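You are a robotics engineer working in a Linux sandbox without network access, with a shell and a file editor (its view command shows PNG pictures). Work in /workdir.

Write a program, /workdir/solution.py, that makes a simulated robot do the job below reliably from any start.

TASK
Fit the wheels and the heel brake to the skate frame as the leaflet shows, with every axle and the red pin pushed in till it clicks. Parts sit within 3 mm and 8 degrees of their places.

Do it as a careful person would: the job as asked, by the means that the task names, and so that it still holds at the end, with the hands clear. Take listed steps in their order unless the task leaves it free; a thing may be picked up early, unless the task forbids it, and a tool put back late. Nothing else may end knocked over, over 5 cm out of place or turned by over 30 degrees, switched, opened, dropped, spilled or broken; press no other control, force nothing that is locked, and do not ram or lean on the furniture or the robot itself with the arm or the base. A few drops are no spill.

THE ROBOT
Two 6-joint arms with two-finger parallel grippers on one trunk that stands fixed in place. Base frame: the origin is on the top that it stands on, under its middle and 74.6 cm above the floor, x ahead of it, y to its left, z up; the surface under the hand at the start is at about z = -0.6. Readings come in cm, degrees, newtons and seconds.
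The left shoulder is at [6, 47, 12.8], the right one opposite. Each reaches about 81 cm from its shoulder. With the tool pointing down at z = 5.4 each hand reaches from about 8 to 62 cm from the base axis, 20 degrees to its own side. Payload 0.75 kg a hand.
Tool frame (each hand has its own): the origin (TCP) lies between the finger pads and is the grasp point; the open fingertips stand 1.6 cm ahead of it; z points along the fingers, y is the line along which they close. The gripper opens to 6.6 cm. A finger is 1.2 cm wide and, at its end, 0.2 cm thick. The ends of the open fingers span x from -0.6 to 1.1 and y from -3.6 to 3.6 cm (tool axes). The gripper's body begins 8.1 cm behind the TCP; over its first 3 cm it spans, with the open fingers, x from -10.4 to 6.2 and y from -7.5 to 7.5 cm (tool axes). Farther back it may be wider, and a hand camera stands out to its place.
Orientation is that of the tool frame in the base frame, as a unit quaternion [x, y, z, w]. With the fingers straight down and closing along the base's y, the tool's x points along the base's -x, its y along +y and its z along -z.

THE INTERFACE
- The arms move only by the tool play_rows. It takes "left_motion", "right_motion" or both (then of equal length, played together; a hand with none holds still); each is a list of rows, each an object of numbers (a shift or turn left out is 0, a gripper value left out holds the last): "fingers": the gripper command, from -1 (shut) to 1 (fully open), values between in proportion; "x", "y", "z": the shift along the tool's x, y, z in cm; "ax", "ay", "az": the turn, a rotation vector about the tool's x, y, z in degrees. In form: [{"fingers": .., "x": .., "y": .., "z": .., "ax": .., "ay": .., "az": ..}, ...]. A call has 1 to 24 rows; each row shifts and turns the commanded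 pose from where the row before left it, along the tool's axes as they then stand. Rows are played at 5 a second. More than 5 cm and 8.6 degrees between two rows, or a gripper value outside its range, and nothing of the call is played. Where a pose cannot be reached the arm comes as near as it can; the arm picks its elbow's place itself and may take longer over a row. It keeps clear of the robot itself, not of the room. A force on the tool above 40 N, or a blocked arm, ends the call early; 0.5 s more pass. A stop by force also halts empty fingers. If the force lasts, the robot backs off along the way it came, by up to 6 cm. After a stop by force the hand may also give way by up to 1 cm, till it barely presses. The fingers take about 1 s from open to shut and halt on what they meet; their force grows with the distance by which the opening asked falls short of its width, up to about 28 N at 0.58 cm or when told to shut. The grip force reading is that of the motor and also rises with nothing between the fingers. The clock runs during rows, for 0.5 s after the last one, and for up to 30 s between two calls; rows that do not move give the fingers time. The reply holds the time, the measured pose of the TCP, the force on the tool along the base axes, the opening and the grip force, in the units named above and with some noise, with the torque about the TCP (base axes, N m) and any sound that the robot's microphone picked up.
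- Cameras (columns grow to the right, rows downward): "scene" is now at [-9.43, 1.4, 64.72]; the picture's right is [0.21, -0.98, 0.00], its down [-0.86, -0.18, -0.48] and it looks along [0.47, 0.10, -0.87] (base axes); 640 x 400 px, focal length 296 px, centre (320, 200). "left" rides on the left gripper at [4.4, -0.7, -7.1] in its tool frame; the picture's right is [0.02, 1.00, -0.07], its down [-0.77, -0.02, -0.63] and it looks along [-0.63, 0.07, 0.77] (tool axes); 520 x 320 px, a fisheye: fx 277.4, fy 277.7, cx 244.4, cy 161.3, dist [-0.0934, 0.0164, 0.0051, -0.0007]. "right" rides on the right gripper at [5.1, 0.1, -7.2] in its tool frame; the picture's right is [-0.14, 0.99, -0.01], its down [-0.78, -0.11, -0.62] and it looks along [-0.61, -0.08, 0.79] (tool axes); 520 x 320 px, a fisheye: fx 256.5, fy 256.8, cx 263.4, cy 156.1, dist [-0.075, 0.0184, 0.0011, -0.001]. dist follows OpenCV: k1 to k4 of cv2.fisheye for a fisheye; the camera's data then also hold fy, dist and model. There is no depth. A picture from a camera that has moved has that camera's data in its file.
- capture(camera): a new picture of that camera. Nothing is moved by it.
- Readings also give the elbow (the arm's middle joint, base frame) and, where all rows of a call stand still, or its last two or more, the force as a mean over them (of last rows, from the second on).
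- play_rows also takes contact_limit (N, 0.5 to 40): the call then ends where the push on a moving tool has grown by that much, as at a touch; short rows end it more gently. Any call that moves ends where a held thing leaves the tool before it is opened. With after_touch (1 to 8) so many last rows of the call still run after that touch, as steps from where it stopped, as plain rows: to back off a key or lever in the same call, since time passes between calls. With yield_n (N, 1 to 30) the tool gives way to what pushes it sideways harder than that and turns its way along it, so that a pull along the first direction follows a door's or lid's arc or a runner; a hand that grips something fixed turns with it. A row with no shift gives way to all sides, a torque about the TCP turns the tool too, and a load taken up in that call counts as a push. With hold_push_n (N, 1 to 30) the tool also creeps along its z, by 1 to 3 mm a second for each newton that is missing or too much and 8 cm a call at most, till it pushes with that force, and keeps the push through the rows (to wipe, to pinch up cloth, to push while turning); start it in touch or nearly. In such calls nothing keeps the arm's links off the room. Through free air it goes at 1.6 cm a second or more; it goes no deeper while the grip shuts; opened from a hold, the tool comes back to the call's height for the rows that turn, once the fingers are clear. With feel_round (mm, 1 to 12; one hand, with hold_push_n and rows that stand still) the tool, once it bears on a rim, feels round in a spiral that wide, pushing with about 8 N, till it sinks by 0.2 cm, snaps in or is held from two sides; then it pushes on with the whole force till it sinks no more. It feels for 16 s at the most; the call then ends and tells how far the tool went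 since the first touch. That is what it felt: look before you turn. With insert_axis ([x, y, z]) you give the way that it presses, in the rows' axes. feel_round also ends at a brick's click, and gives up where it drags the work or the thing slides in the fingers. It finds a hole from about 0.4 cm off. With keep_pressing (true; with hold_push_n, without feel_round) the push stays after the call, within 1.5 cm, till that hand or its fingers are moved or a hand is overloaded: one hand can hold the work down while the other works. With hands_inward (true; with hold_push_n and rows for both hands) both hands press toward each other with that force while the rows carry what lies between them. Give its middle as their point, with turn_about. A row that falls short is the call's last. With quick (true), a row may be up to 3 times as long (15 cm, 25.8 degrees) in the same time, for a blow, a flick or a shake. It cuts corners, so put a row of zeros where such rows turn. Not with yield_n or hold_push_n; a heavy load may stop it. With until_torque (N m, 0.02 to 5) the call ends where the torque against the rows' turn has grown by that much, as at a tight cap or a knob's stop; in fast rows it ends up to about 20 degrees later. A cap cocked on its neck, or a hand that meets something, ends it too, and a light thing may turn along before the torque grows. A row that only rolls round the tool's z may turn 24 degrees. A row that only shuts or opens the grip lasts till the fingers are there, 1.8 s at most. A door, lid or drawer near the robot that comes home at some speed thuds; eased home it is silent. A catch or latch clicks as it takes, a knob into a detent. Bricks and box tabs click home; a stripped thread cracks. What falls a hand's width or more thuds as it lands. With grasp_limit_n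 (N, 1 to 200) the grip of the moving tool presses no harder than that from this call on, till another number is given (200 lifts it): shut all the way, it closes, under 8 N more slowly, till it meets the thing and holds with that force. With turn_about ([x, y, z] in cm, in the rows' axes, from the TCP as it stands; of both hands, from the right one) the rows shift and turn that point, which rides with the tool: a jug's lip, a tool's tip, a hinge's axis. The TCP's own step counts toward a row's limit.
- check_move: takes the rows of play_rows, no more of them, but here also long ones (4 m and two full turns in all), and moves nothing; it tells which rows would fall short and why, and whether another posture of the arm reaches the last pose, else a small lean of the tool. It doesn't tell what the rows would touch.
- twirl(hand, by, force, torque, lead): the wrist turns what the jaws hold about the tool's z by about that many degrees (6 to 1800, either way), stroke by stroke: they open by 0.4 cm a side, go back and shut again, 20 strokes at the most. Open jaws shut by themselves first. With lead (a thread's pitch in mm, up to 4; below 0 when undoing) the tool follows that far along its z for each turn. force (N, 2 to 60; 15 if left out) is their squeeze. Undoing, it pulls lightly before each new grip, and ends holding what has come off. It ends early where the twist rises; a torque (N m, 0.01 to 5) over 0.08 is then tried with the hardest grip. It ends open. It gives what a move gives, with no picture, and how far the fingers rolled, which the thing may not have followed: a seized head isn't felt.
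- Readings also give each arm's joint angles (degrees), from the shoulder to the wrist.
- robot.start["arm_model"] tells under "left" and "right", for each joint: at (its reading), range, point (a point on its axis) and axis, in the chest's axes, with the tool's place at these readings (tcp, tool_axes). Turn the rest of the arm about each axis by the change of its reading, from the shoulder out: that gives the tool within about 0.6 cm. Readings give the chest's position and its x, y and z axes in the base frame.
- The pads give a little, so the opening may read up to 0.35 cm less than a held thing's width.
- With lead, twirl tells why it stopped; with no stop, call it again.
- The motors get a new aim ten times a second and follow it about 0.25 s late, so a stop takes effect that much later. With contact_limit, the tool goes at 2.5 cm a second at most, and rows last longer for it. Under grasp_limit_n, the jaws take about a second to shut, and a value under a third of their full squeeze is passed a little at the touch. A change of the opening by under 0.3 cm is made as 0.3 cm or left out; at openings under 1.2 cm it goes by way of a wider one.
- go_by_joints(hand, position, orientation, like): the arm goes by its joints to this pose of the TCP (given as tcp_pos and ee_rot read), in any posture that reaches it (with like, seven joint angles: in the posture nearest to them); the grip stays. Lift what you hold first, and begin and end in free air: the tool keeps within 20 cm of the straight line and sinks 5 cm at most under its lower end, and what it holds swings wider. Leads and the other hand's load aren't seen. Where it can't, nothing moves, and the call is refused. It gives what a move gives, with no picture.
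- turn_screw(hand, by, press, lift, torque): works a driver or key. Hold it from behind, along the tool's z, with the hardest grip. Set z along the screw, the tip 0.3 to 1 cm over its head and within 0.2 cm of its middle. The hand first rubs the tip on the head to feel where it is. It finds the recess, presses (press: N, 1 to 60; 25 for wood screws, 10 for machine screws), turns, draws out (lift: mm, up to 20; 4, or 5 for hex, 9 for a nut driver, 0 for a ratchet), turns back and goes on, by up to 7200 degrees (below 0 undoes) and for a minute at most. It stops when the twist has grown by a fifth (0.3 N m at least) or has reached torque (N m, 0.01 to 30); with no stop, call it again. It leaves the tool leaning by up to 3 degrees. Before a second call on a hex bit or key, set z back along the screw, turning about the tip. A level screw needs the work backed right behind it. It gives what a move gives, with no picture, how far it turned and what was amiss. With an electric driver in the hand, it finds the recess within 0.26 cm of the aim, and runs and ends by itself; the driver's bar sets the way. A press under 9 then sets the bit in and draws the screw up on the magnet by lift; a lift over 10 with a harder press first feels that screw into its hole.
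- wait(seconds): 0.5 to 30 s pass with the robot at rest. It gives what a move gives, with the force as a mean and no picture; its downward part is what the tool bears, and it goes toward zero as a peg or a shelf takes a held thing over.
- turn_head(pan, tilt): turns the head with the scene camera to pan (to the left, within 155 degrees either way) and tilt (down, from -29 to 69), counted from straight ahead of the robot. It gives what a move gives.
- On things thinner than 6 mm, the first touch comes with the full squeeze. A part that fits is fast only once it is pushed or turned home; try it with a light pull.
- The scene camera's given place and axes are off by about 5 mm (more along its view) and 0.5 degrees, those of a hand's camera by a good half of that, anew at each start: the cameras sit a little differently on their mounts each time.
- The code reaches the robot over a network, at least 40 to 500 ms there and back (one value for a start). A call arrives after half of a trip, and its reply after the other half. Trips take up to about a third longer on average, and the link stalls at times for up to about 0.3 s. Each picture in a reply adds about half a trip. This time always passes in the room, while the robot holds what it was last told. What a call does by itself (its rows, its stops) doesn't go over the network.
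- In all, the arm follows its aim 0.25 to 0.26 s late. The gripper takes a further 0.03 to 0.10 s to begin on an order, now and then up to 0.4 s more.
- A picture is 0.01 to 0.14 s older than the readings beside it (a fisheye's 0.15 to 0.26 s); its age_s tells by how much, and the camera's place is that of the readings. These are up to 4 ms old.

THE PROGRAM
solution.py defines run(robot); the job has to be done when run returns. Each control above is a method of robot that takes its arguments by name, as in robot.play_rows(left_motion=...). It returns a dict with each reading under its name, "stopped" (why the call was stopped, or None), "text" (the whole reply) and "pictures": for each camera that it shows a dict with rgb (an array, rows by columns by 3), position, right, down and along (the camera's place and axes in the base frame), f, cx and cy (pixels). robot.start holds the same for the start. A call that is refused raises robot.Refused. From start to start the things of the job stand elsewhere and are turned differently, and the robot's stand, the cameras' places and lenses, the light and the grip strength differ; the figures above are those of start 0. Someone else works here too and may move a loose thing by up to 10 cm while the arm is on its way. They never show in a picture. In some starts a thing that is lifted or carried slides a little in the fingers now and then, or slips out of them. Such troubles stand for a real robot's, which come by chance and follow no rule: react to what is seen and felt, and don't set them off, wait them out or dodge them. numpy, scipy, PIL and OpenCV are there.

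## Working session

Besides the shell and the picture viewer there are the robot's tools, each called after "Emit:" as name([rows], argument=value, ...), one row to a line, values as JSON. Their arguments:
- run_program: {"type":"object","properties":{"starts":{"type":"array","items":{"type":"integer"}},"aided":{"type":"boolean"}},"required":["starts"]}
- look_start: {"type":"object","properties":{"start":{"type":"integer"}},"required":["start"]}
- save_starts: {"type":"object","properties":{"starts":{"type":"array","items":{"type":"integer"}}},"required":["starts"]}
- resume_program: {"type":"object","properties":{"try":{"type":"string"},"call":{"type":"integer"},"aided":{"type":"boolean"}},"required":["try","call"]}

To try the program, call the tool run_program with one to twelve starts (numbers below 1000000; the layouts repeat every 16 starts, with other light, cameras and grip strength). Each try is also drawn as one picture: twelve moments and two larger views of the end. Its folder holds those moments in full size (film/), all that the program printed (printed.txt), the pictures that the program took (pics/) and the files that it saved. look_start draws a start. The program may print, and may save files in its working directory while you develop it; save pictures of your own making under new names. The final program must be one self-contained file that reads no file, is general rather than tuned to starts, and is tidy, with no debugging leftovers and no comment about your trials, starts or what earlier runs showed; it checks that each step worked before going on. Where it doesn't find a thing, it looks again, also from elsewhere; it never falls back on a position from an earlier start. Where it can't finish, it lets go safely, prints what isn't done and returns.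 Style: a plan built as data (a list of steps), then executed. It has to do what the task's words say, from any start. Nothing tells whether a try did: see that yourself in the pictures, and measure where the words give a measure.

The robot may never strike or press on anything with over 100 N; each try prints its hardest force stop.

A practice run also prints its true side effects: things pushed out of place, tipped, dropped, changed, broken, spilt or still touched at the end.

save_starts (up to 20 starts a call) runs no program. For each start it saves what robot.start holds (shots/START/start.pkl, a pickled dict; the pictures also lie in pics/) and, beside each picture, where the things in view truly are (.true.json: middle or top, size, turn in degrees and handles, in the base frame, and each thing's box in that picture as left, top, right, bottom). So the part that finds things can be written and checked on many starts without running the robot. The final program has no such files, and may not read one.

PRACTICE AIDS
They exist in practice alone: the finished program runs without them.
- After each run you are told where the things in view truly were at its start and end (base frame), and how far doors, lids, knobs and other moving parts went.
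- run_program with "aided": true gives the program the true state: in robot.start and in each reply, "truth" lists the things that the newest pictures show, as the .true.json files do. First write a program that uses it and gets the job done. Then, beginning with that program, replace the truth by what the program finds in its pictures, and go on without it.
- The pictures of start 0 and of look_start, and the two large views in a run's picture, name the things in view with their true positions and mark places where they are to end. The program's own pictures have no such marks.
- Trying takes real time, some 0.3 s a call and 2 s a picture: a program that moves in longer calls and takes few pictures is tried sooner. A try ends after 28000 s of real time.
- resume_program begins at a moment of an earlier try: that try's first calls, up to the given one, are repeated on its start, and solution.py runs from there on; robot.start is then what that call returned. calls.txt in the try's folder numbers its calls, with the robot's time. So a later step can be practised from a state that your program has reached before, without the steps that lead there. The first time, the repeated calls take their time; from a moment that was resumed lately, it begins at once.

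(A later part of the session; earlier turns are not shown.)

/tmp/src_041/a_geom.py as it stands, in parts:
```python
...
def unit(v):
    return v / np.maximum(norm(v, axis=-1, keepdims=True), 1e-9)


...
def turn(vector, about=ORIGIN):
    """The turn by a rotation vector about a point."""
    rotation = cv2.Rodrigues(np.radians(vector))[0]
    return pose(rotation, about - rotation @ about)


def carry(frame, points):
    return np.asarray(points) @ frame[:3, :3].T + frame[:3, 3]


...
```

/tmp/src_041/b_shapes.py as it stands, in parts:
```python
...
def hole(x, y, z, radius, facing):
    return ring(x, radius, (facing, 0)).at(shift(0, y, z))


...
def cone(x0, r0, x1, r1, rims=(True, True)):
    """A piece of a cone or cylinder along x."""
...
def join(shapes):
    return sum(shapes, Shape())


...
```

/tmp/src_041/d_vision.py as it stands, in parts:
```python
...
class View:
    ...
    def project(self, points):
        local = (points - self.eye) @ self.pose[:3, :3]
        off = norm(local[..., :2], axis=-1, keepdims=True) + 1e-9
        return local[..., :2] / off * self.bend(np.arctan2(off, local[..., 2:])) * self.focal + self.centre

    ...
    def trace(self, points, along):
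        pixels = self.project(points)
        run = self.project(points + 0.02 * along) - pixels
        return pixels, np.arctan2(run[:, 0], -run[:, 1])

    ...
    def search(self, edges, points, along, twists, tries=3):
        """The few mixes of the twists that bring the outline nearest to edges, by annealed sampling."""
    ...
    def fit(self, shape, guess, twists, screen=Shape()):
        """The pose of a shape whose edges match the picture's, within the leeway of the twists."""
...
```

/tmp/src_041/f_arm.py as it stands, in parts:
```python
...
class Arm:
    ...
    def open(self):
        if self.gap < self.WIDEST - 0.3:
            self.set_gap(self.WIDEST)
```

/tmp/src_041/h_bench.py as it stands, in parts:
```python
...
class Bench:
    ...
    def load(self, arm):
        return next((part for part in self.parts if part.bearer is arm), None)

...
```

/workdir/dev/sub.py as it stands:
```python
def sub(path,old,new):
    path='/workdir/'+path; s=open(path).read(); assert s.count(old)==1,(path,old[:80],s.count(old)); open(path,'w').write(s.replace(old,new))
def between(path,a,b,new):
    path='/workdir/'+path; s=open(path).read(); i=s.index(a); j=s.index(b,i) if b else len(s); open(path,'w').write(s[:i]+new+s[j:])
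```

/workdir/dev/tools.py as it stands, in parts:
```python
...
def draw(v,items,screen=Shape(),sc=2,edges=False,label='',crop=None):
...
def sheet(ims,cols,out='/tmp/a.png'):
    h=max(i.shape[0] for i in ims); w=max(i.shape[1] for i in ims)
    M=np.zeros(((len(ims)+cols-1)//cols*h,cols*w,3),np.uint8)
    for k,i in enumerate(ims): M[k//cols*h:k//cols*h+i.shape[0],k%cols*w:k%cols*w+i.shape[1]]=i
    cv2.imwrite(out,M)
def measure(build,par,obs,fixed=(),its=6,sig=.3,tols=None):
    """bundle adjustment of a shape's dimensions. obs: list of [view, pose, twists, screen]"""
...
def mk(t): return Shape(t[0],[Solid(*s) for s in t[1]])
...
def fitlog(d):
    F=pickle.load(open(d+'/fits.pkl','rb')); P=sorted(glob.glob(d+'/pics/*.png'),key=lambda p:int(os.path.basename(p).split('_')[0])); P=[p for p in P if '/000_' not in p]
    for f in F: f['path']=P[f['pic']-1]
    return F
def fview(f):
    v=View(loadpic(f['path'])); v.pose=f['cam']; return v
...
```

View /tmp/a.png

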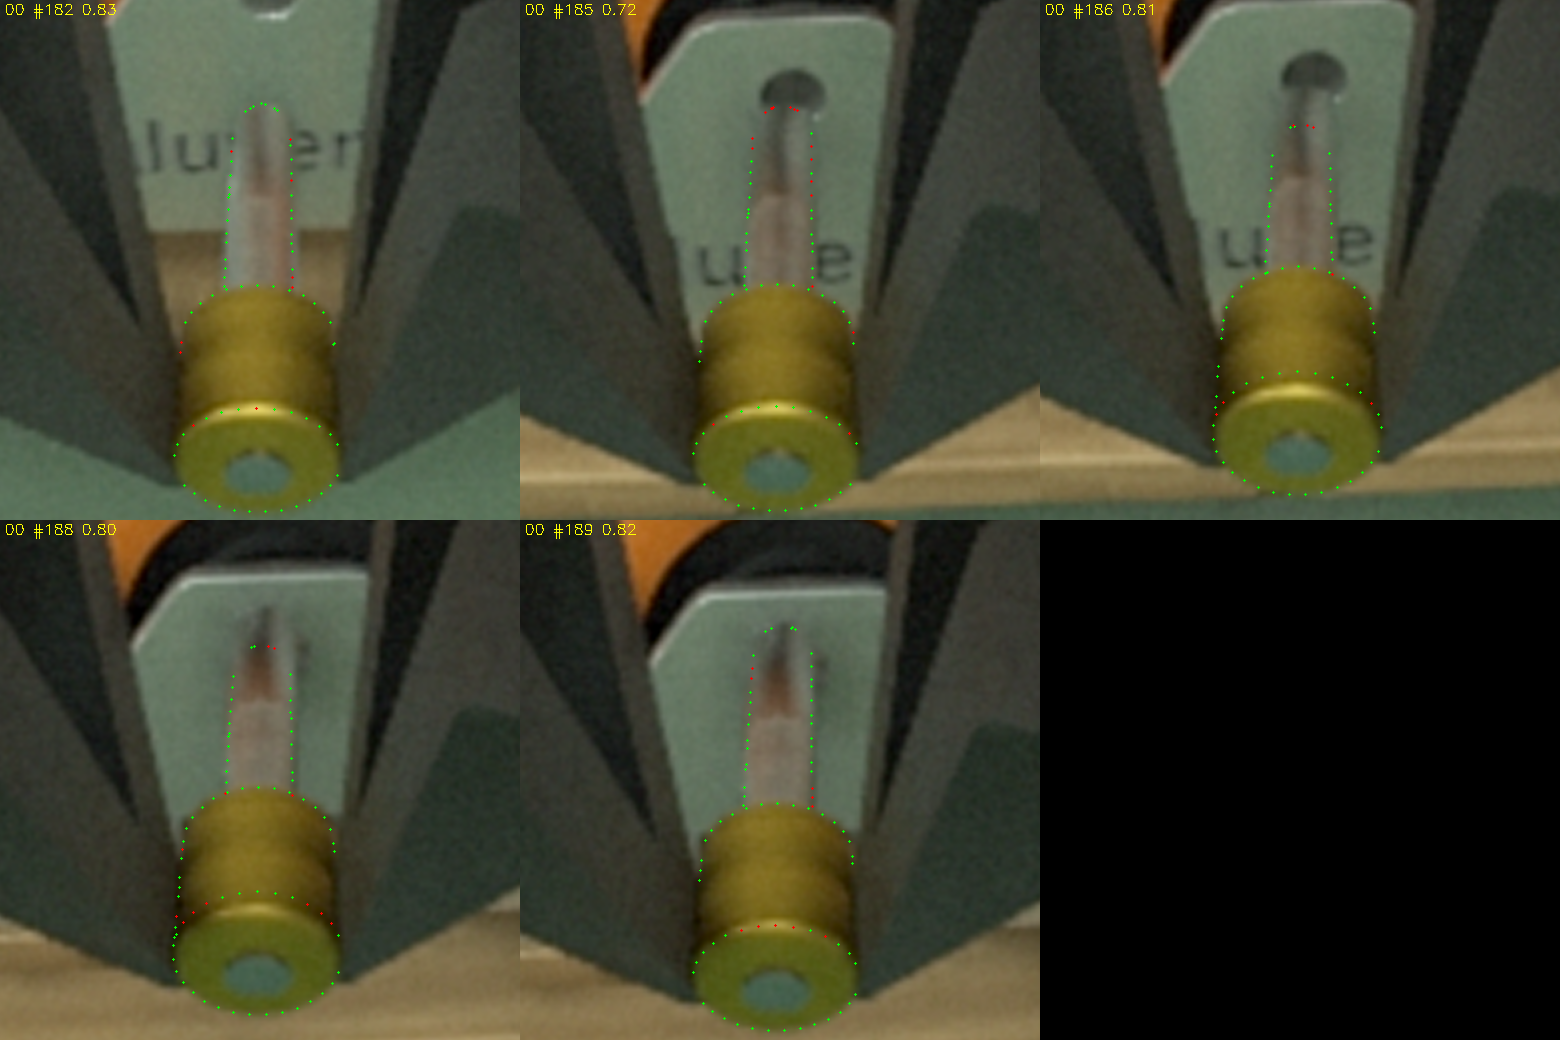

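```bash
cd /workdir; cat src/b_shapes.py; grep -n -i -B1 -A12 "def pin\|HEAD_" src/c_models.py | head -60; sed -n 170,215p src/e_things.py
```

```text
# ---------------------------------------------------------------- shapes

PALE, GREEN, WOOD, ORANGE, GOLD, RED, BLUE, DARK = 2 ** np.arange(8, dtype=np.uint8)


class Solid:
    """A convex body: its corners, the planes that bound it, and the colours that it may show in."""

    def __init__(self, corners, planes=None, colours=DARK):
        self.corners, self.colours = np.asarray(corners, float), colours
        self.planes = np.unique(ConvexHull(corners).equations.round(5) + 0.0, axis=0) if planes is None else planes

    def met(self, eye, sights):
        """Which of the lines of sight meet it, and at what distance."""
        middle = self.corners.mean(axis=0) - eye
        radius = norm(self.corners - eye - middle, axis=1).max()
        near = np.flatnonzero(middle @ middle - (sights @ middle) ** 2 < radius ** 2)
        slope = sights[near] @ self.planes[:, :3].T + 1e-12
        crossing = -(self.planes[:, :3] @ eye + self.planes[:, 3]) / slope
        enters = np.where(slope < 0, crossing, 0).max(axis=1, initial=0)
        meets = enters < np.where(slope > 0, crossing, np.inf).min(axis=1, initial=np.inf)
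        return near[meets], enters[meets]


class Shape:
    """Solids that hide what is behind them, and sample points that show as edges.

    A sample is a point, its outward normal and the direction of its edge. On a curved
    surface that direction is zero: such a sample shows only where it is on the outline.
    """

    gleams = False

    def __init__(self, samples=(), solids=()):
        self.samples = np.reshape(samples, (-1, 3, 3))
        self.solids = list(solids)

    def __add__(self, other):
        return Shape(np.vstack([self.samples, other.samples]), self.solids + other.solids)

    def at(self, frame):
        samples = self.samples @ frame[:3, :3].T
        samples[:, 0] += frame[:3, 3]
        back = inv(frame)
        return Shape(samples, [Solid(carry(frame, solid.corners), solid.planes @ back, solid.colours)
                               for solid in self.solids])

    def painted(self, colours):
        return Shape(self.samples, [Solid(solid.corners, solid.planes, colours) for solid in self.solids])

    def bulk(self):
        return Shape(solids=self.solids)

    @cached_property
    def planes(self):
        """All the solids' planes, and where each solid's begin."""
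        counts = [len(solid.planes) for solid in self.solids]
        return np.vstack([solid.planes for solid in self.solids]), np.cumsum(counts) - counts

    def distance(self, points):
        """How far outside each point is at the least."""
        planes, firsts = self.planes
        return np.maximum.reduceat(points @ planes[:, :3].T + planes[:, 3], firsts, axis=-1).min(axis=-1)

    def contains(self, points):
        return self.distance(points) < 0

    def welded(self):
        """The shape without the seams where its solids meet."""
        point, normal, along = self.samples.transpose(1, 0, 2)
        side = np.cross(normal, along)
        seam = np.zeros(len(point), bool)
        for sign in (-1, 1):
            seam |= self.contains(point + 0.02 * sign * side + 0.002 * normal)
        return Shape(self.samples[~seam], self.solids)

    def hides(self, points, eye):
        hidden = np.zeros(len(points), bool)
        sights, distances = unit(points - eye), norm(points - eye, axis=1)
        for solid in self.solids:
            lines, enters = solid.met(eye, sights)
            hidden[lines] |= enters < distances[lines]
        return hidden

    @cached_property
    def corners(self):
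        return np.vstack([solid.corners for solid in self.solids])

    @cached_property
    def middle(self):
        return (self.corners.min(axis=0) + self.corners.max(axis=0)) / 2

    @cached_property
    def size(self):
        return norm(self.skin[0].std(axis=0))

    @cached_property
    def skin(self):
        """Points spread evenly over the outside, with their normals and colours."""
        hulls = [ConvexHull(solid.corners) for solid in self.solids]
        triangles = np.vstack([hull.points[hull.simplices] for hull in hulls])
        normals = np.vstack([hull.equations[:, :3] for hull in hulls])
        colours = np.repeat([solid.colours for solid in self.solids], [hull.nsimplex for hull in hulls])
        areas = norm(np.cross(*np.diff(triangles, axis=1).transpose(1, 0, 2)), axis=1)
        random = np.random.default_rng(0)
        faces = random.choice(len(areas), 4000, p=areas / areas.sum())
        points = np.einsum("ij,ijk->ik", random.dirichlet([1, 1, 1], len(faces)), triangles[faces])
        apart = np.where(self.contains(points + 0.004 * normals[faces]), 0, np.inf)
        chosen = []
        for _ in range(160):
            chosen.append(np.argmax(apart))
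            apart = np.minimum(apart, norm(points - points[chosen[-1]], axis=1))
        return points[chosen], normals[faces[chosen]], colours[faces[chosen]]


def polyhedron(points, spacing=0.15):
    points = np.asarray(points, float)
    hull = ConvexHull(points)
    samples = []
    for face, neighbours in enumerate(hull.neighbors):
        for other in neighbours[neighbours > face]:
            one, two = hull.equations[[face, other], :3]
            if one @ two < 0.9:
                a, b = points[np.intersect1d(hull.simplices[face], hull.simplices[other])]
                count = int(norm(b - a) / spacing) + 1
                places = a + np.outer((np.arange(count) + 0.5) / count, b - a)
                samples.append(np.stack(np.broadcast_arrays(places, unit(one + two), unit(b - a)), 1))
    return Shape(np.vstack(samples), [Solid(points)])


def box(xs, ys, zs):
    return polyhedron(grid(xs, ys, zs))


def plate(xs, outline):
    return polyhedron([(x, y, z) for x in xs for y, z in outline])


def spokes(count):
    angles = np.arange(count) * 2 * np.pi / count
    return np.c_[np.zeros(count), np.cos(angles), np.sin(angles)]


def ring(x, radius, normal, sharp=True):
    """Samples on a circle round the x axis; the normal is given as (axial, radial)."""
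    out = spokes(max(24, int(radius * 40)) if sharp else 48)
    return Shape(np.stack([x * X + radius * out, unit(normal[0] * X + normal[1] * out),
                           np.cross(X, out) * sharp], 1))


def hole(x, y, z, radius, facing):
    return ring(x, radius, (facing, 0)).at(shift(0, y, z))


def lathed(profile):
    """A solid round the x axis, given by pairs of x and radius."""
    return Shape(solids=[Solid(np.vstack([x * X + radius * spokes(20) for x, radius in profile]))])


def rod(start, end, radius):
    around = radius * spokes(12) @ np.linalg.svd([end - start])[2]
    return Shape(solids=[Solid(np.vstack([start + around, end + around]))])


def cone(x0, r0, x1, r1, rims=(True, True)):
    """A piece of a cone or cylinder along x."""
    shape = lathed([(x0, r0), (x1, r1)])
    count = int((x1 - x0) / 0.15) + 1
    for part in (np.arange(count) + 0.5) / count:
        shape += ring(x0 + part * (x1 - x0), r0 + part * (r1 - r0), (r0 - r1, x1 - x0), False)
    for x, radius, facing in itertools.compress([(x0, r0, -1), (x1, r1, 1)], rims):
        shape += ring(x, radius, (facing, 1))
    return shape


def join(shapes):
    return sum(shapes, Shape())


UPRIGHT = turn(-90 * Y)
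MIRROR_X = np.diag([-1.0, 1, 1, 1])
MIRROR_Y = np.diag([1.0, -1, 1, 1])


12-PIN_HEIGHT = 2.72
13:HEAD_LENGTH = 1.58
14-PAD_BORE = np.array([1.48, 0, 1.14])
15-
16-
17-def frame_shape():
18-    xs, valley, top = (1.54, 1.94), AXLE_HEIGHT - 1.1, AXLE_HEIGHT + 1.1
19-    wall = plate(xs, [(14.47, 1.95), (14.47, valley), (-14.5, valley), (-15.2, 4.46), (-15.2, 1.95)])
20-    wall += join(plate(xs, [(y + 2.82, valley), (y + 1.22, top), (y - 1.22, top), (y - 2.82, valley)])
21-                 for y in AXLE_PLACES)
22-    channel = (wall + wall.at(MIRROR_X) + box((-1.54, 1.54), (14.47, -15.2), (1.95, 2.38))).welded()
23-    holes = join(hole(x, y, AXLE_HEIGHT, 0.44, facing) for y in AXLE_PLACES for x, facing in zip(xs, (-1, 1)))
24-    heel = box((-1.93, 1.93), (-15.2, -19.44), (1.98, 4.46))
25-    peg = cone(4.46, 0.4, 5.39, 0.4, (False, False)) + cone(5.39, 0.4, 5.71, 0.18, (False, True))
--
41-
42:def pin_shape(head, shaft, length, colours):
43-    steel = cone(0, shaft, length - 0.35, shaft, (False, False)) + cone(length - 0.35, shaft, length, shaft / 2, (False, True))
44:    shape = cone(-HEAD_LENGTH, head, 0, head).painted(colours) + steel.painted(PALE | DARK)
45-    shape.gleams = True
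46-    return shape
47-
48-
49-def holder_shape():
50-    outer, inner, walls = HOLDER_SIDE, 1.55, (POCKET_FLOOR, POCKET_RIM)
51-    side = box((inner, outer), (-2.25, 2.25), walls) + box((2.0, outer), (2.25, 7.62), (0.93, 3.05))
52-    end = box((-inner, inner), (1.86, 2.25), walls)
53-    floor = box((-outer, outer), (-2.25, 2.25), (0, POCKET_FLOOR))
54-    holes = (hole(outer, HOLDER_REACH, 2.0, 0.48, 1) + hole(2.0, HOLDER_REACH, 2.0, 0.48, -1)
55-             + hole(outer, 0, PIN_HEIGHT, 0.33, 1) + hole(inner, 0, PIN_HEIGHT, 0.33, -1))
56-    body = (side + side.at(MIRROR_X) + end + end.at(MIRROR_Y) + floor).welded().painted(BLUE)
    def __init__(self, name, colours, radius):
        super().__init__(name, wheel_shape(radius, colours))


class Pin(Part):
    postures = [turn(5 * Y)]
    way = X
    twins = ROLLS
    steadiness = 0
    clicks = True
    presses = [roll @ Grip((-2.2, 0, -0.15), 0, pitch, 0).pose for roll in ROLLS for pitch in (30, 45)]

    def __init__(self, name, colours, head, shaft, length):
        super().__init__(name, pin_shape(head, shaft, length, colours))
        self.head = Shape(solids=self.shape.solids[:1])
        self.grips = [Grip((-back, 0, -0.1), 0, pitch, 2 * head, cost) for back, pitch, cost in
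                      ((0.8, -35, 4), (0.8, -18, 3.5), (1.2, 0, 3), (1.05, 12, 1.5), (1.0, 25, 0), (1.0, 35, 0.3), (1.0, 45, 1))]
        self.grips += [Grip((-0.9, 0, 0.2), 0, pitch, 2 * head, 14) for pitch in (-20, 10, 30)]
        self.free, self.tight = (length + 2, length + 0.4), (length - 0.7, length - 1.6)
        astride = ((length - HEAD_LENGTH) / 2 - 0.12, 0, 0.6)
        self.pinches = [roll @ Grip(astride, yaw, 0, 0, posture=turn(-5 * Y)).pose for roll in ROLLS for yaw in (-90, 90)]

    def sights(self):
        return [side * np.cross(self.pose[:3, 0], Z) - 1.5 * Z for side in (-1, 1)]

    def marked(self, view, frame, screen):
        """How well the head shows."""
        return 0.5 * (view.coloured(self.head, frame, screen) - 0.7)


class Holder(Part):
    postures = ON_EACH_FACE[:5]
    lookalikes = [SAME, turn(180 * Y)]
    grips = [Grip((0, 0.8, 2.1), yaw, pitch, 4.6, cost)
             for yaw, cost in ((90, 0), (-90, 4)) for pitch in range(0, 360, 10)]
    grips += [Grip((1.7 * side, 0.8, 1.84), yaw, pitch, 3.68, 0, turn(90 * side * Y))
              for side in (-1, 1) for yaw in (-90, 90) for pitch in (-45, -30, 30, 45)]
    grips += [Grip((0.01 * pitch * side, 0, 2.9), 90 - 90 * side, pitch, 4.5, 1)
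              for side in (-1, 1) for pitch in (-40, -30, 35, 45, 55)]
    free, tight = (5.6, 2.7), (1.7, 0.6, 0)


class Pad(Part):
    postures = ON_EACH_FACE
    twins = HALF_TURNS
    lookalikes = [face @ turn(yaw * Z) for face in ON_EACH_FACE for yaw in (0, 90)]
```

```bash
cd /workdir && cat dev/tools.py; ls runs | awk -F_ '{print $1}' | uniq -c | tail -20; du -sh runs
```

```text
import json,pickle,glob,sys,os,time
for f in sorted(glob.glob('/workdir/src/*.py')): exec(compile(open(f).read(),f,'exec'))
np.set_printoptions(precision=2,suppress=True,linewidth=170)
def loadpic(path):
    j=json.load(open(path[:-4]+'.json')); j['rgb']=cv2.imread(path)[...,::-1]; return j
def draw(v,items,screen=Shape(),sc=2,edges=False,label='',crop=None):
    im=cv2.resize((255*(v.rgb[...,::-1]/255)**.75).astype(np.uint8),None,fx=sc,fy=sc,interpolation=cv2.INTER_CUBIC)
    if edges:
        for p in (v.matt_edges.pixels+.5)*sc: im[min(int(p[1]),im.shape[0]-1),min(int(p[0]),im.shape[1]-1)]=(255,255,0)
    for s in items:
        P,A=v.outline(s,screen)
        if not len(P): continue
        _,miss,tr=v.matt_edges.match(*v.trace(P,A))
        for p,m,t in zip((v.project(P)+.5)*sc,miss,tr):
            cv2.circle(im,(int(p[0]),int(p[1])),1 if sc>=2 else 0,(0,255,0) if abs(m)<1.2 and t>.3 else (0,0,255),-1)
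    if crop is not None:
        c,w,h=crop; im=cv2.getRectSubPix(im,(int(w*sc),int(h*sc)),tuple(float(round(x*sc))+.5 for x in c))
    if v.fisheye is not None: im=np.ascontiguousarray(im[::-1,::-1])
    cv2.putText(im,label,(4,14),0,.5,(0,255,255),1)
    return im
def sheet(ims,cols,out='/tmp/a.png'):
    h=max(i.shape[0] for i in ims); w=max(i.shape[1] for i in ims)
    M=np.zeros(((len(ims)+cols-1)//cols*h,cols*w,3),np.uint8)
    for k,i in enumerate(ims): M[k//cols*h:k//cols*h+i.shape[0],k%cols*w:k%cols*w+i.shape[1]]=i
    cv2.imwrite(out,M)
def measure(build,par,obs,fixed=(),its=6,sig=.3,tols=None):
    """bundle adjustment of a shape's dimensions. obs: list of [view, pose, twists, screen]"""
    names=[k for k in par if k not in fixed]; par=dict(par); p0=dict(par); mixes=[np.zeros(len(o[2])) for o in obs]
    for it in range(its):
        tol=(tols or [2,1.5,1.2,1,.8,.8,.8,.8,.8,.8])[it]
        S=build(**par); tree=cKDTree(S.samples[:,0]); D=[]
        key=lambda s:np.c_[s.samples[:,0],.3*s.samples[:,1]]
        for k in names:
            S2=build(**{**par,k:par[k]+.004}); d,i=cKDTree(key(S2)).query(key(S)); dd=(S2.samples[i,0]-S.samples[:,0])
            t=S.samples[:,2]; n=S.samples[:,1]; dd-=t*(dd*t).sum(1)[:,None]; c=~t.any(1); dd[c]=n[c]*(dd[c]*n[c]).sum(1)[:,None]
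            dd/=.004; dd[norm(dd,axis=1)>4]=0; D.append(dd)
        D=np.array(D); Hs=np.eye(len(names))/sig**2; g=np.array([p0[k]-par[k] for k in names])/sig**2; keep=[]; sh=[]
        for o,mix in zip(obs,mixes):
            v,T,tw,scr=o[:4]; P,A=v.outline(S.at(T),scr,2.0); i=tree.query(carry(inv(T),P))[1]
            ac,miss,tr=v.edges.match(*v.trace(P,A)); w=.3*tr/(1+(miss/tol/1.5)**2)**2; sh.append((np.minimum(1.5*tr,1)*np.exp(-.5*(miss/1.1)**2)).mean())
            Jp=((v.project(P+.01*D[:,i]@T[:3,:3].T)-v.project(P))/.01*ac).sum(2); Jx=(v.flow(P,tw)*ac).sum(2)
            Hx=inv((Jx*w)@Jx.T+np.eye(len(tw))); B=(Jp*w)@Jx.T; gx=(Jx*w)@miss-mix
            Hs+=(Jp*w)@Jp.T-B@Hx@B.T; g+=(Jp*w)@miss-B@Hx@gx; keep.append((Hx,B,gx,P.mean(0)))
        d=np.linalg.solve(Hs,g)
        for k,x in zip(names,d): par[k]+=x
        for o,mix,(Hx,B,gx,m) in zip(obs,mixes,keep):
            dx=Hx@(gx-B.T@d); mix+=dx; s,w=np.split(dx@o[2],2); o[1]=shift(s+np.cross(w,m))@turn(np.degrees(w),m)@o[1]
    sd=dict(zip(names,np.sqrt(np.diag(inv(Hs)))))
    print('share',np.mean(sh).round(3)); print(', '.join('%s=%.3f'%(k,par[k])+('(%.2f)'%sd[k] if sd.get(k,0)>.015 else '') for k in par))
    return par
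def rpose(r,h): return pose(Rotation.from_quat(r[h+'_ee_rot']).as_matrix(),r[h+'_tcp_pos'])
def shots(path):
    L=pickle.load(open(path,'rb')); last=None
    for i,e in enumerate(L):
        if 'left_tcp_pos' in e[2]: last=e[2]
        for h,p in e[2]['pictures'].items(): yield i,h,p,last
def cview(o):
    v=View(o['pic']); v.pose=o['cam']; return v
def truth(s):
    return json.load(open(f'/workdir/shots/{s}/pics/000_scene.true.json'))['things']
PAL={PALE:(220,220,220),GREEN:(60,120,60),WOOD:(70,120,160),ORANGE:(0,128,255),GOLD:(0,255,255),RED:(0,0,255),BLUE:(255,80,0),DARK:(30,30,30)}
def paint(v):
    o=np.zeros(v.rgb.shape,np.uint8)
    for k,c in PAL.items(): o[v.colours==k]=c
    return o[::-1,::-1].copy() if v.fisheye is not None else o
def mk(t): return Shape(t[0],[Solid(*s) for s in t[1]])
def parked(s,k=1):
    if s in (3,7,9): return pickle.load(open(f'/workdir/runs/007_start{s}/scene.pkl','rb'))['pictures']['scene']
    return pickle.load(open(f'/workdir/dev/scene{s}.pkl','rb'))[k]
def fitlog(d):
    F=pickle.load(open(d+'/fits.pkl','rb')); P=sorted(glob.glob(d+'/pics/*.png'),key=lambda p:int(os.path.basename(p).split('_')[0])); P=[p for p in P if '/000_' not in p]
    for f in F: f['path']=P[f['pic']-1]
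    return F
def fview(f):
    v=View(loadpic(f['path'])); v.pose=f['cam']; return v
class R: pass
def blank(s=0):
    r=R(); r.start=pickle.load(open(f'/workdir/shots/{s%32}/start.pkl','rb')); b=Bench(r)
    for a in b.arms: a.read=a.home*1.
    return b
def world(f):
    """the bench as it was at a logged sighting"""
    b=blank(); W=f['world']
    if W[0][0] is not None:
        b.calibration=Calibration(b.arms,W[0][0])
        for t,(p,k) in zip(b.things,W):
            if p is not None: t.put(p,b.things[k] if k>=0 else b.calibration)
            elif k<0: t.bearer=None
    for a,(q,g,m) in zip(b.arms,f['arms']): a.read,a.gap,a.mount=q,g,m
    t=b.things[f['index']]; t.fallen=f['fallen']; return b,t
      1 023
      4 024
      4 025
      9 026
      4 027
      4 028
      8 029
      4 030
      4 031
      1 032
      1 033
      1 034
      2 035
      2 036
      5 037
      8 038
     12 039
      4 040
      8 041
      2 042
8.6G	runs
```

```bash
cd /workdir && cat > dev/pinset.py <<'EOF'
# builds /tmp/pinset.pkl: logged in-hand checks of pins with the true tilt
exec(open('/workdir/dev/tools.py').read())
import re
R=[]
for d in sorted(glob.glob('/workdir/runs/0[234]*')):
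    if int(d.split('/')[-1][:3])<26: continue
    try: F=fitlog(d)
    except Exception: continue
    fits=[]; step=''
    for l in open(d+'/trace.txt'):
        if '====' in l:
            s=l.split('== ')[1]
            if not l[5:].startswith('  '): step=s[:10]
        if m:=re.search(r'fit#(\d+) <genexpr> share (\S+) seen (\d+) mix (\S+)',l): fits.append(int(m[1]))
        if (m:=re.search(r'check: at (\S+) .* gap (\S+) .* tilt (\d+)/',l)) and ('axle' in step or 'pin' in step) and len(fits)>1:
            a,b=[F[k] for k in fits[-2:]]
            R.append(dict(run=d[14:],call=int(l[:5]),kind=step.split()[0],path=a['path'],cam=a['cam'],guess=a['guess'],firm=a['twists'],slid=b['twists'],screen=a['screen'],pa=a['pose'],pb=b['pose'],tilt=180-float(m[3]),x=float(m[1])))
pickle.dump(R,open('/tmp/pinset.pkl','wb'))
import collections
print(len(R),collections.Counter(r['kind'] for r in R),collections.Counter(r['run'][:3] for r in R))
ti=lambda p:np.degrees(np.arccos(p[2,0]))
print('true off guess>4:',collections.Counter(r['kind'] for r in R if abs(ti(r['guess'])-r['tilt'])>4))
EOF
python dev/pinset.py; grep -n "Pin(" src/*.py
cat > /tmp/v.py <<'EOF'
exec(open('/workdir/dev/tools.py').read())
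R=pickle.load(open('/tmp/pinset.pkl','rb')); rnd=np.random.default_rng(1); ims=[]
for kind,L in (('gold',4.0),('black',4.6),('red',4.6)):
    S=[r for r in R if r['kind']==kind and r['x']>-7 and r['x']<-4.3]
    for k in rnd.choice(len(S),3,replace=False):
        r=S[k]; v=fview(r)
        ims.append(draw(v,[],sc=3.6,edges=True,crop=(v.project(carry(r['pa'],0.6*X)),130,130),label=r['run']))
sheet(ims,3)
EOF
python /tmp/v.py
```

```text
1592 Counter({'gold': 1009, 'red': 295, 'black': 288}) Counter({'040': 348, '026': 257, '029': 235, '037': 176, '031': 122, '028': 121, '030': 100, '042': 97, '027': 88, '036': 26, '035': 22})
true off guess>4: Counter({'gold': 83, 'red': 21, 'black': 4})
src/e_things.py:174:class Pin(Part):
src/e_things.py:236:    pins = [Pin("gold axle", GOLD | ORANGE, 0.78, 0.37, 4.12) for _ in range(3)]
src/e_things.py:237:    pins += [Pin("black axle", DARK, 0.78, 0.37, 4.84), Pin("red pin", RED | ORANGE, 0.67, 0.25, 4.84)]
```

View /tmp/a.png

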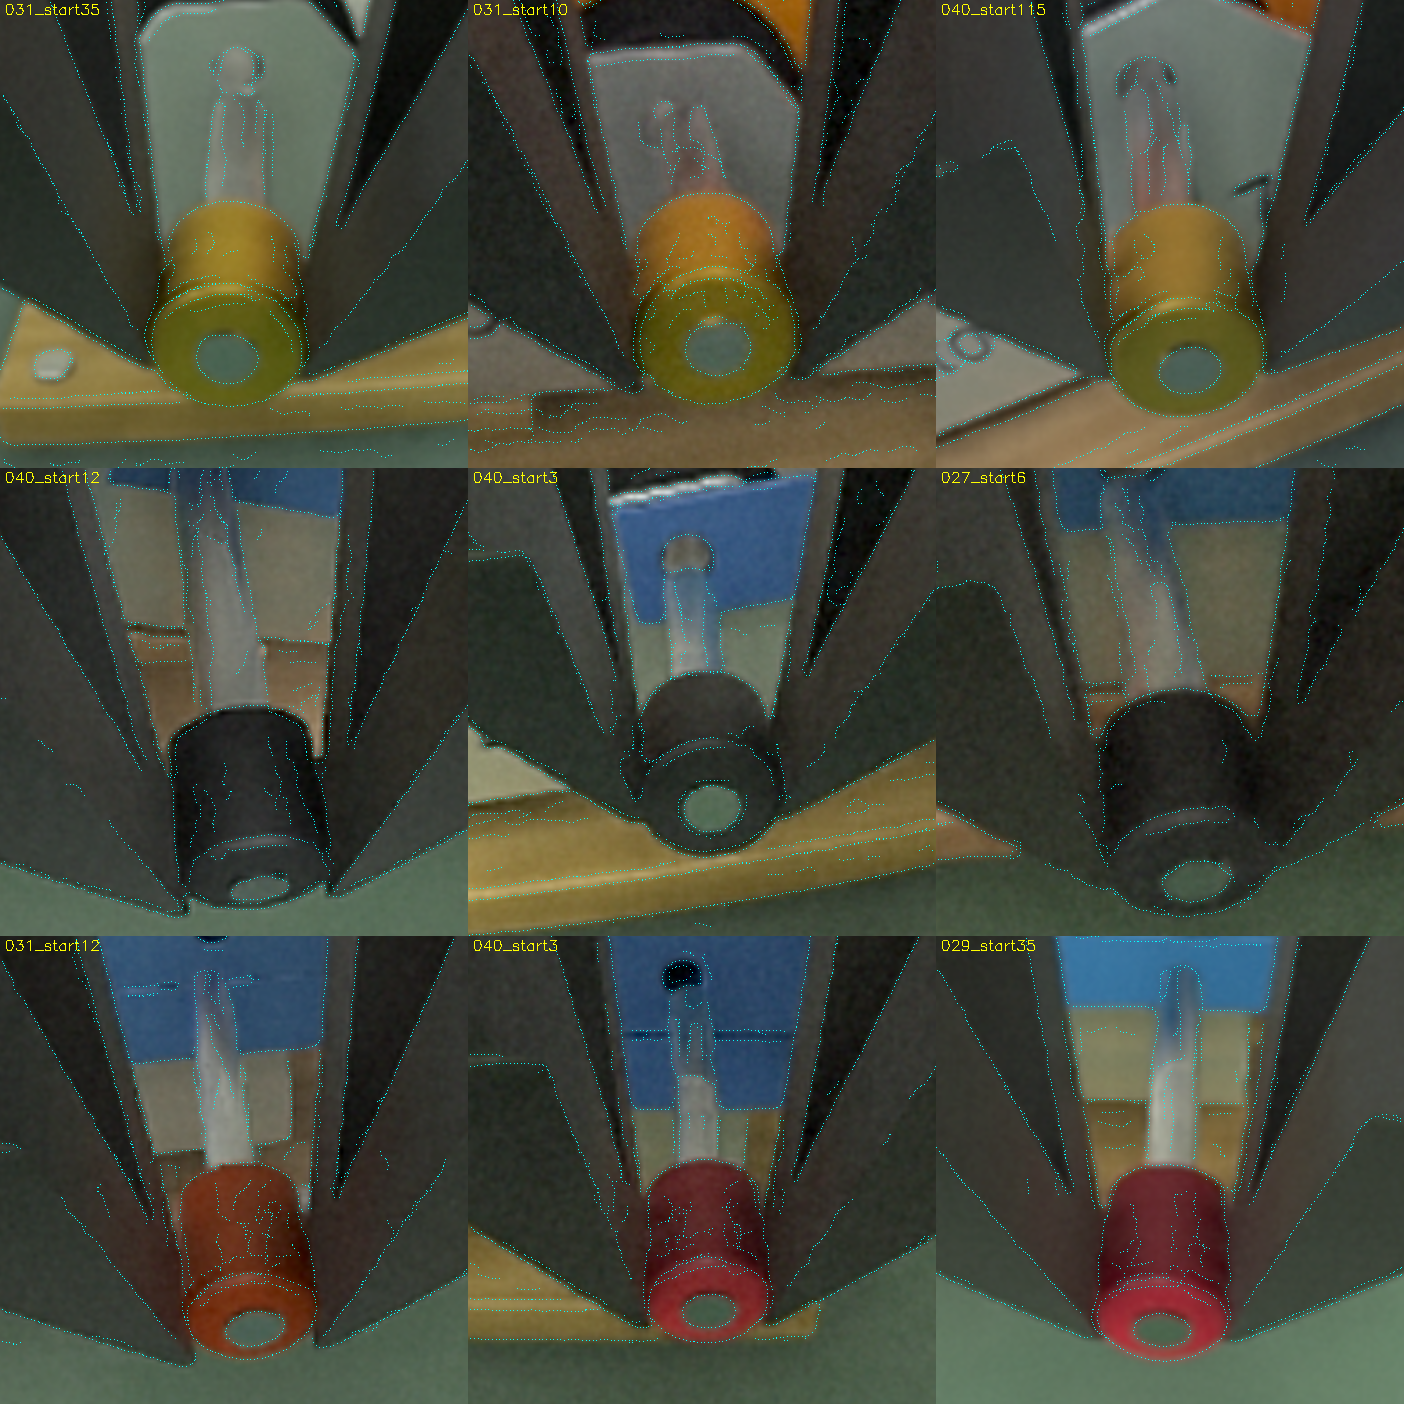

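```bash
cd /workdir && cat > dev/pindims.py <<'EOF'
exec(open('/workdir/dev/tools.py').read())
R=pickle.load(open('/tmp/pinset.pkl','rb')); rnd=np.random.default_rng(1)
ti=lambda p:np.degrees(np.arccos(p[2,0]))
def build(head,shaft,length,HL,bx,br,button,proud,fx):
    steel = cone(0, shaft, length - 0.35, shaft, (False, False)) + cone(length - 0.35, shaft, length, shaft / 2, (False, True))
    return cone(-HL,head-br,bx-HL,head,(True,False))+cone(bx-HL, head, -fx, head)+hole(-HL-proud,0,0,button,-1)+steel
for kind,(head,shaft,L) in dict(gold=(.78,.37,4.12),black=(.78,.37,4.84),red=(.67,.25,4.84)).items():
    S=[r for r in R if r['kind']==kind and r['x']<-4.3 and abs(ti(r['pa'])-r['tilt'])<1.5]; obs=[]
    for k in rnd.choice(len(S),45,replace=False):
        r=S[k]; v=fview(r); v.edges=v.matt_edges; obs.append([v,r['pa'],r['firm'],mk(r['screen'])])
    print(kind); measure(build,dict(head=head,shaft=shaft,length=L,HL=1.6,bx=.1,br=.08,button=head*.4,proud=.02,fx=0),obs,fixed=('fx',),its=7)
EOF
python dev/pindims.py
```

```text
gold
share 0.848
head=0.771, shaft=0.390, length=4.112(0.04), HL=1.642, bx=0.069, br=0.046, button=0.302, proud=0.088, fx=0.000
black
share 0.768
head=0.784, shaft=0.399, length=4.863(0.03), HL=1.610, bx=0.061, br=0.052, button=0.303, proud=0.108, fx=0.000
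red
share 0.818
head=0.665, shaft=0.277, length=4.828(0.03), HL=1.588, bx=0.016, br=0.009, button=0.287, proud=0.100, fx=0.000
```

```bash
cd /workdir && cat > dev/pinvar.py <<'EOF'
import os; os.environ['OMP_NUM_THREADS']=os.environ['OPENBLAS_NUM_THREADS']='1'
exec(open('/workdir/dev/tools.py').read())
cv2.setNumThreads(1)
from multiprocessing import Pool
R=pickle.load(open('/tmp/pinset.pkl','rb'))
ti=lambda p:np.degrees(np.arccos(p[2,0]))
def build(head,shaft,length,HL=1.58,bx=0,button=0,proud=.1,ds=0,base=False):
    shaft+=ds
    s = cone(0, shaft, length - 0.35, shaft, (False, False)) + cone(length - 0.35, shaft, length, shaft / 2, (False, True))
    s+=cone(bx-HL, head, 0, head)
    if bx: s+=cone(-HL,head-bx,bx-HL,head,(True,False))
    if button: s+=hole(-HL-proud,0,0,button,-1)
    s.gleams=True; return s
V=eval(sys.argv[1])
SH={(k,n):build(*d,**v) for k,d in dict(gold=(.78,.37,4.12),black=(.78,.37,4.84),red=(.67,.25,4.84)).items() for n,v in V.items()}
def job(i):
    r=R[i]; v=fview(r); scr=mk(r['screen']); out={}
    # a guess that is 7 degrees off the truth, turned about the head's middle
    ax=unit(np.cross(Z,r['guess'][:3,0])); off=turn(ax*(r['tilt']-ti(r['guess'])+7*(-1)**i),carry(r['guess'],-.9*X))@r['guess']
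    for n in V:
        o=[]
        for g in (r['guess'],off):
            a,b=(v.fit(SH[r['kind'],n],g,r[t],scr) for t in ('firm','slid'))
            o.append((ti(g)-r['tilt'],ti(a.pose)-r['tilt'],ti(b.pose)-r['tilt'],b.merit-a.merit,a.share))
        out[n]=o
    return out
I=np.random.default_rng(int(sys.argv[3]) if len(sys.argv)>3 else 0).permutation(len(R))[:int(sys.argv[2])]
with Pool(2) as p: O=p.map(job,I,8)
pickle.dump((I,O),open('/tmp/pinvar.pkl','wb'))
for n in V:
    A=np.array([o[n] for o in O]); g=A[:,0][abs(A[:,0,0])<2.5]; w=A[:,1]
    print(n,'share %.2f'%g[:,4].mean(),'| slid err from good guess: mean %.1f pct'%g[:,2].mean(),np.percentile(abs(g[:,2]),[50,90,97,100]).round(1),'from off guess',np.percentile(abs(w[:,2]),[50,75,90]).round(1))
    print('    thr:false/missed %',' '.join('%.3f:%.1f/%.0f'%(t,100*((g[:,3]>t)&(abs(g[:,2])>3.5)).mean(),100*(abs(np.where(w[:,3]>t,w[:,2],w[:,1]))>3.5).mean()) for t in (0,.02,.04,.06,.075,.1)))
EOF
time python dev/pinvar.py "dict(now={},button=dict(HL=1.6,button=.3,ds=.025),bevel=dict(HL=1.6,button=.3,ds=.025,bx=.1),bevel6=dict(HL=1.61,button=.3,ds=.025,bx=.06))" 240
```

```text
now share 0.78 | slid err from good guess: mean -0.6 pct [0.9 4.3 5.1 5.9] from off guess [0.9 2.2 4.2]
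    thr:false/missed % 0.000:16.0/15 0.020:13.1/16 0.040:8.3/18 0.060:2.4/21 0.075:1.0/25 0.100:0.0/35
button share 0.80 | slid err from good guess: mean -1.1 pct [1.  3.  3.8 5.3] from off guess [0.9 1.9 3. ]
    thr:false/missed % 0.000:5.3/6 0.020:3.9/6 0.040:2.4/7 0.060:1.0/8 0.075:0.0/9 0.100:0.0/15
bevel share 0.75 | slid err from good guess: mean 0.8 pct [0.7 1.7 3.  6.1] from off guess [0.7 1.2 1.9]
    thr:false/missed % 0.000:0.5/2 0.020:0.5/2 0.040:0.0/2 0.060:0.0/5 0.075:0.0/8 0.100:0.0/13
bevel6 share 0.80 | slid err from good guess: mean 0.1 pct [0.5 1.1 1.9 4.3] from off guess [0.5 0.9 1.3]
    thr:false/missed % 0.000:1.0/1 0.020:1.0/2 0.040:1.0/2 0.060:0.0/5 0.075:0.0/8 0.100:0.0/14
real	1m36.033s
user	3m4.628s
sys	0m1.691s
```

```bash
cd /workdir && time python dev/pinvar.py "dict(b6=dict(HL=1.61,button=.3,ds=.025,bx=.06),b6_160=dict(HL=1.60,button=.3,ds=.025,bx=.06),b7=dict(HL=1.62,button=.3,ds=.025,bx=.07),b6_thin=dict(HL=1.61,button=.3,ds=0,bx=.06))" 400 1; python - <<'EOF'
import pickle,numpy as np
R=pickle.load(open('/tmp/pinset.pkl','rb')); I,O=pickle.load(open('/tmp/pinvar.pkl','rb'))
for kind in ('gold','black','red'):
    A=np.array([o['b6'] for i,o in zip(I,O) if R[i]['kind']==kind]); g=A[:,0][abs(A[:,0,0])<2.5]; w=A[:,1]
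    print(kind,len(A),g[:,2].mean().round(2),np.percentile(abs(g[:,2]),[50,90,97,100]).round(1),np.percentile(abs(w[:,2]),[50,90,97]).round(1))
    for s in (.002,.003,.004):
        acc=lambda a:a[:,3]>s*(9.5+abs(a[:,2]-a[:,1])); e=lambda a:abs(np.where(acc(a),a[:,2],a[:,1]))
        print('   ',s,'false',(e(g)>3.5).sum(),'missed',(e(w)>3.5).sum())
EOF
```

```text
b6 share 0.80 | slid err from good guess: mean 0.0 pct [0.5 1.3 2.1 4.3] from off guess [0.6 1.  1.5]
    thr:false/missed % 0.000:1.7/2 0.020:1.4/2 0.040:1.1/2 0.060:0.3/5 0.075:0.3/6 0.100:0.0/12
b6_160 share 0.80 | slid err from good guess: mean -0.0 pct [0.5 1.3 2.  4.2] from off guess [0.5 0.9 1.3]
    thr:false/missed % 0.000:1.4/1 0.020:1.4/2 0.040:1.1/2 0.060:0.3/4 0.075:0.3/5 0.100:0.0/10
b7 share 0.79 | slid err from good guess: mean 0.3 pct [0.5 1.5 2.8 7. ] from off guess [0.5 1.  1.5]
    thr:false/missed % 0.000:2.2/2 0.020:1.4/2 0.040:1.1/4 0.060:0.6/5 0.075:0.6/7 0.100:0.3/13
b6_thin share 0.80 | slid err from good guess: mean -0.1 pct [0.6 1.3 2.1 4.4] from off guess [0.6 1.  1.5]
    thr:false/missed % 0.000:1.1/2 0.020:1.1/2 0.040:1.1/3 0.060:0.3/4 0.075:0.3/6 0.100:0.3/12
gold 262 -0.23 [0.5 1.2 1.6 3. ] [0.5 1.3 1.7]
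    0.002 false 0 missed 2
    0.003 false 0 missed 2
    0.004 false 0 missed 4
black 68 -0.05 [0.3 1.  1.4 2.5] [0.4 0.8 1.5]
    0.002 false 0 missed 0
    0.003 false 0 missed 1
    0.004 false 0 missed 1
red 70 1.07 [0.8 2.4 3.9 4.3] [1.  3.  4.4]
    0.002 false 5 missed 7
    0.003 false 4 missed 7
    0.004 false 1 missed 12
real	3m1.940s
user	5m48.149s
sys	0m4.264s
```

```bash
cd /workdir && python - <<'EOF'
exec(open('dev/sub.py').read())
sub('dev/pinvar.py',"ds=0,base=False):\n    shaft+=ds","ds=0,dh=0):\n    shaft+=ds; head+=dh")
sub('dev/pinvar.py',"with Pool(2)","if len(sys.argv)>4: I=[i for i in np.random.default_rng(0).permutation(len(R)) if R[i]['kind']==sys.argv[4]][:int(sys.argv[2])]\nwith Pool(2)")
EOF
time python dev/pinvar.py "dict(now={},b6=dict(HL=1.60,button=.3,ds=.025,bx=.06),b0=dict(HL=1.59,button=.3,ds=.025),b3=dict(HL=1.60,button=.3,ds=.025,bx=.03),b45=dict(HL=1.60,button=.3,ds=.025,bx=.045),b6w=dict(HL=1.60,button=.3,ds=.025,bx=.06,dh=.02),b5w=dict(HL=1.60,button=.3,ds=.025,bx=.05,dh=.015))" 200 1 red
```

```text
now share 0.80 | slid err from good guess: mean 0.4 pct [ 0.6  2.2  4.4 14.7] from off guess [0.7 1.3 2.9]
    thr:false/missed % 0.000:5.2/8 0.020:4.6/8 0.040:2.9/10 0.060:2.3/18 0.075:1.1/25 0.100:0.6/41
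b6 share 0.80 | slid err from good guess: mean 0.8 pct [0.6 1.7 3.9 5.2] from off guess [0.7 1.1 2.5]
    thr:false/missed % 0.000:4.6/6 0.020:4.6/8 0.040:3.4/8 0.060:1.7/11 0.075:1.1/18 0.100:0.0/33
b0 share 0.83 | slid err from good guess: mean -0.3 pct [0.5 1.8 2.4 5.2] from off guess [0.6 1.1 2. ]
    thr:false/missed % 0.000:1.7/5 0.020:1.1/6 0.040:0.6/8 0.060:0.0/9 0.075:0.0/11 0.100:0.0/18
b3 share 0.82 | slid err from good guess: mean 0.5 pct [0.4 1.7 4.6 6. ] from off guess [0.4 0.9 2.1]
    thr:false/missed % 0.000:5.2/7 0.020:4.6/8 0.040:3.4/10 0.060:2.9/10 0.075:1.7/14 0.100:0.6/28
b45 share 0.81 | slid err from good guess: mean 0.7 pct [0.5 1.8 4.4 6.5] from off guess [0.5 0.9 1.9]
    thr:false/missed % 0.000:5.2/8 0.020:4.6/10 0.040:4.0/10 0.060:2.9/11 0.075:1.7/16 0.100:0.6/32
b6w share 0.79 | slid err from good guess: mean 0.4 pct [0.4 1.7 3.4 6.6] from off guess [0.4 0.9 2.4]
    thr:false/missed % 0.000:2.3/6 0.020:2.3/6 0.040:1.7/8 0.060:1.1/14 0.075:1.1/20 0.100:0.6/38
b5w share 0.80 | slid err from good guess: mean 0.4 pct [0.4 1.7 3.6 6.6] from off guess [0.4 0.8 2. ]
    thr:false/missed % 0.000:4.0/6 0.020:2.9/7 0.040:2.3/7 0.060:2.3/10 0.075:0.6/16 0.100:0.0/31
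real	2m22.830s
user	4m30.131s
sys	0m2.468s
```

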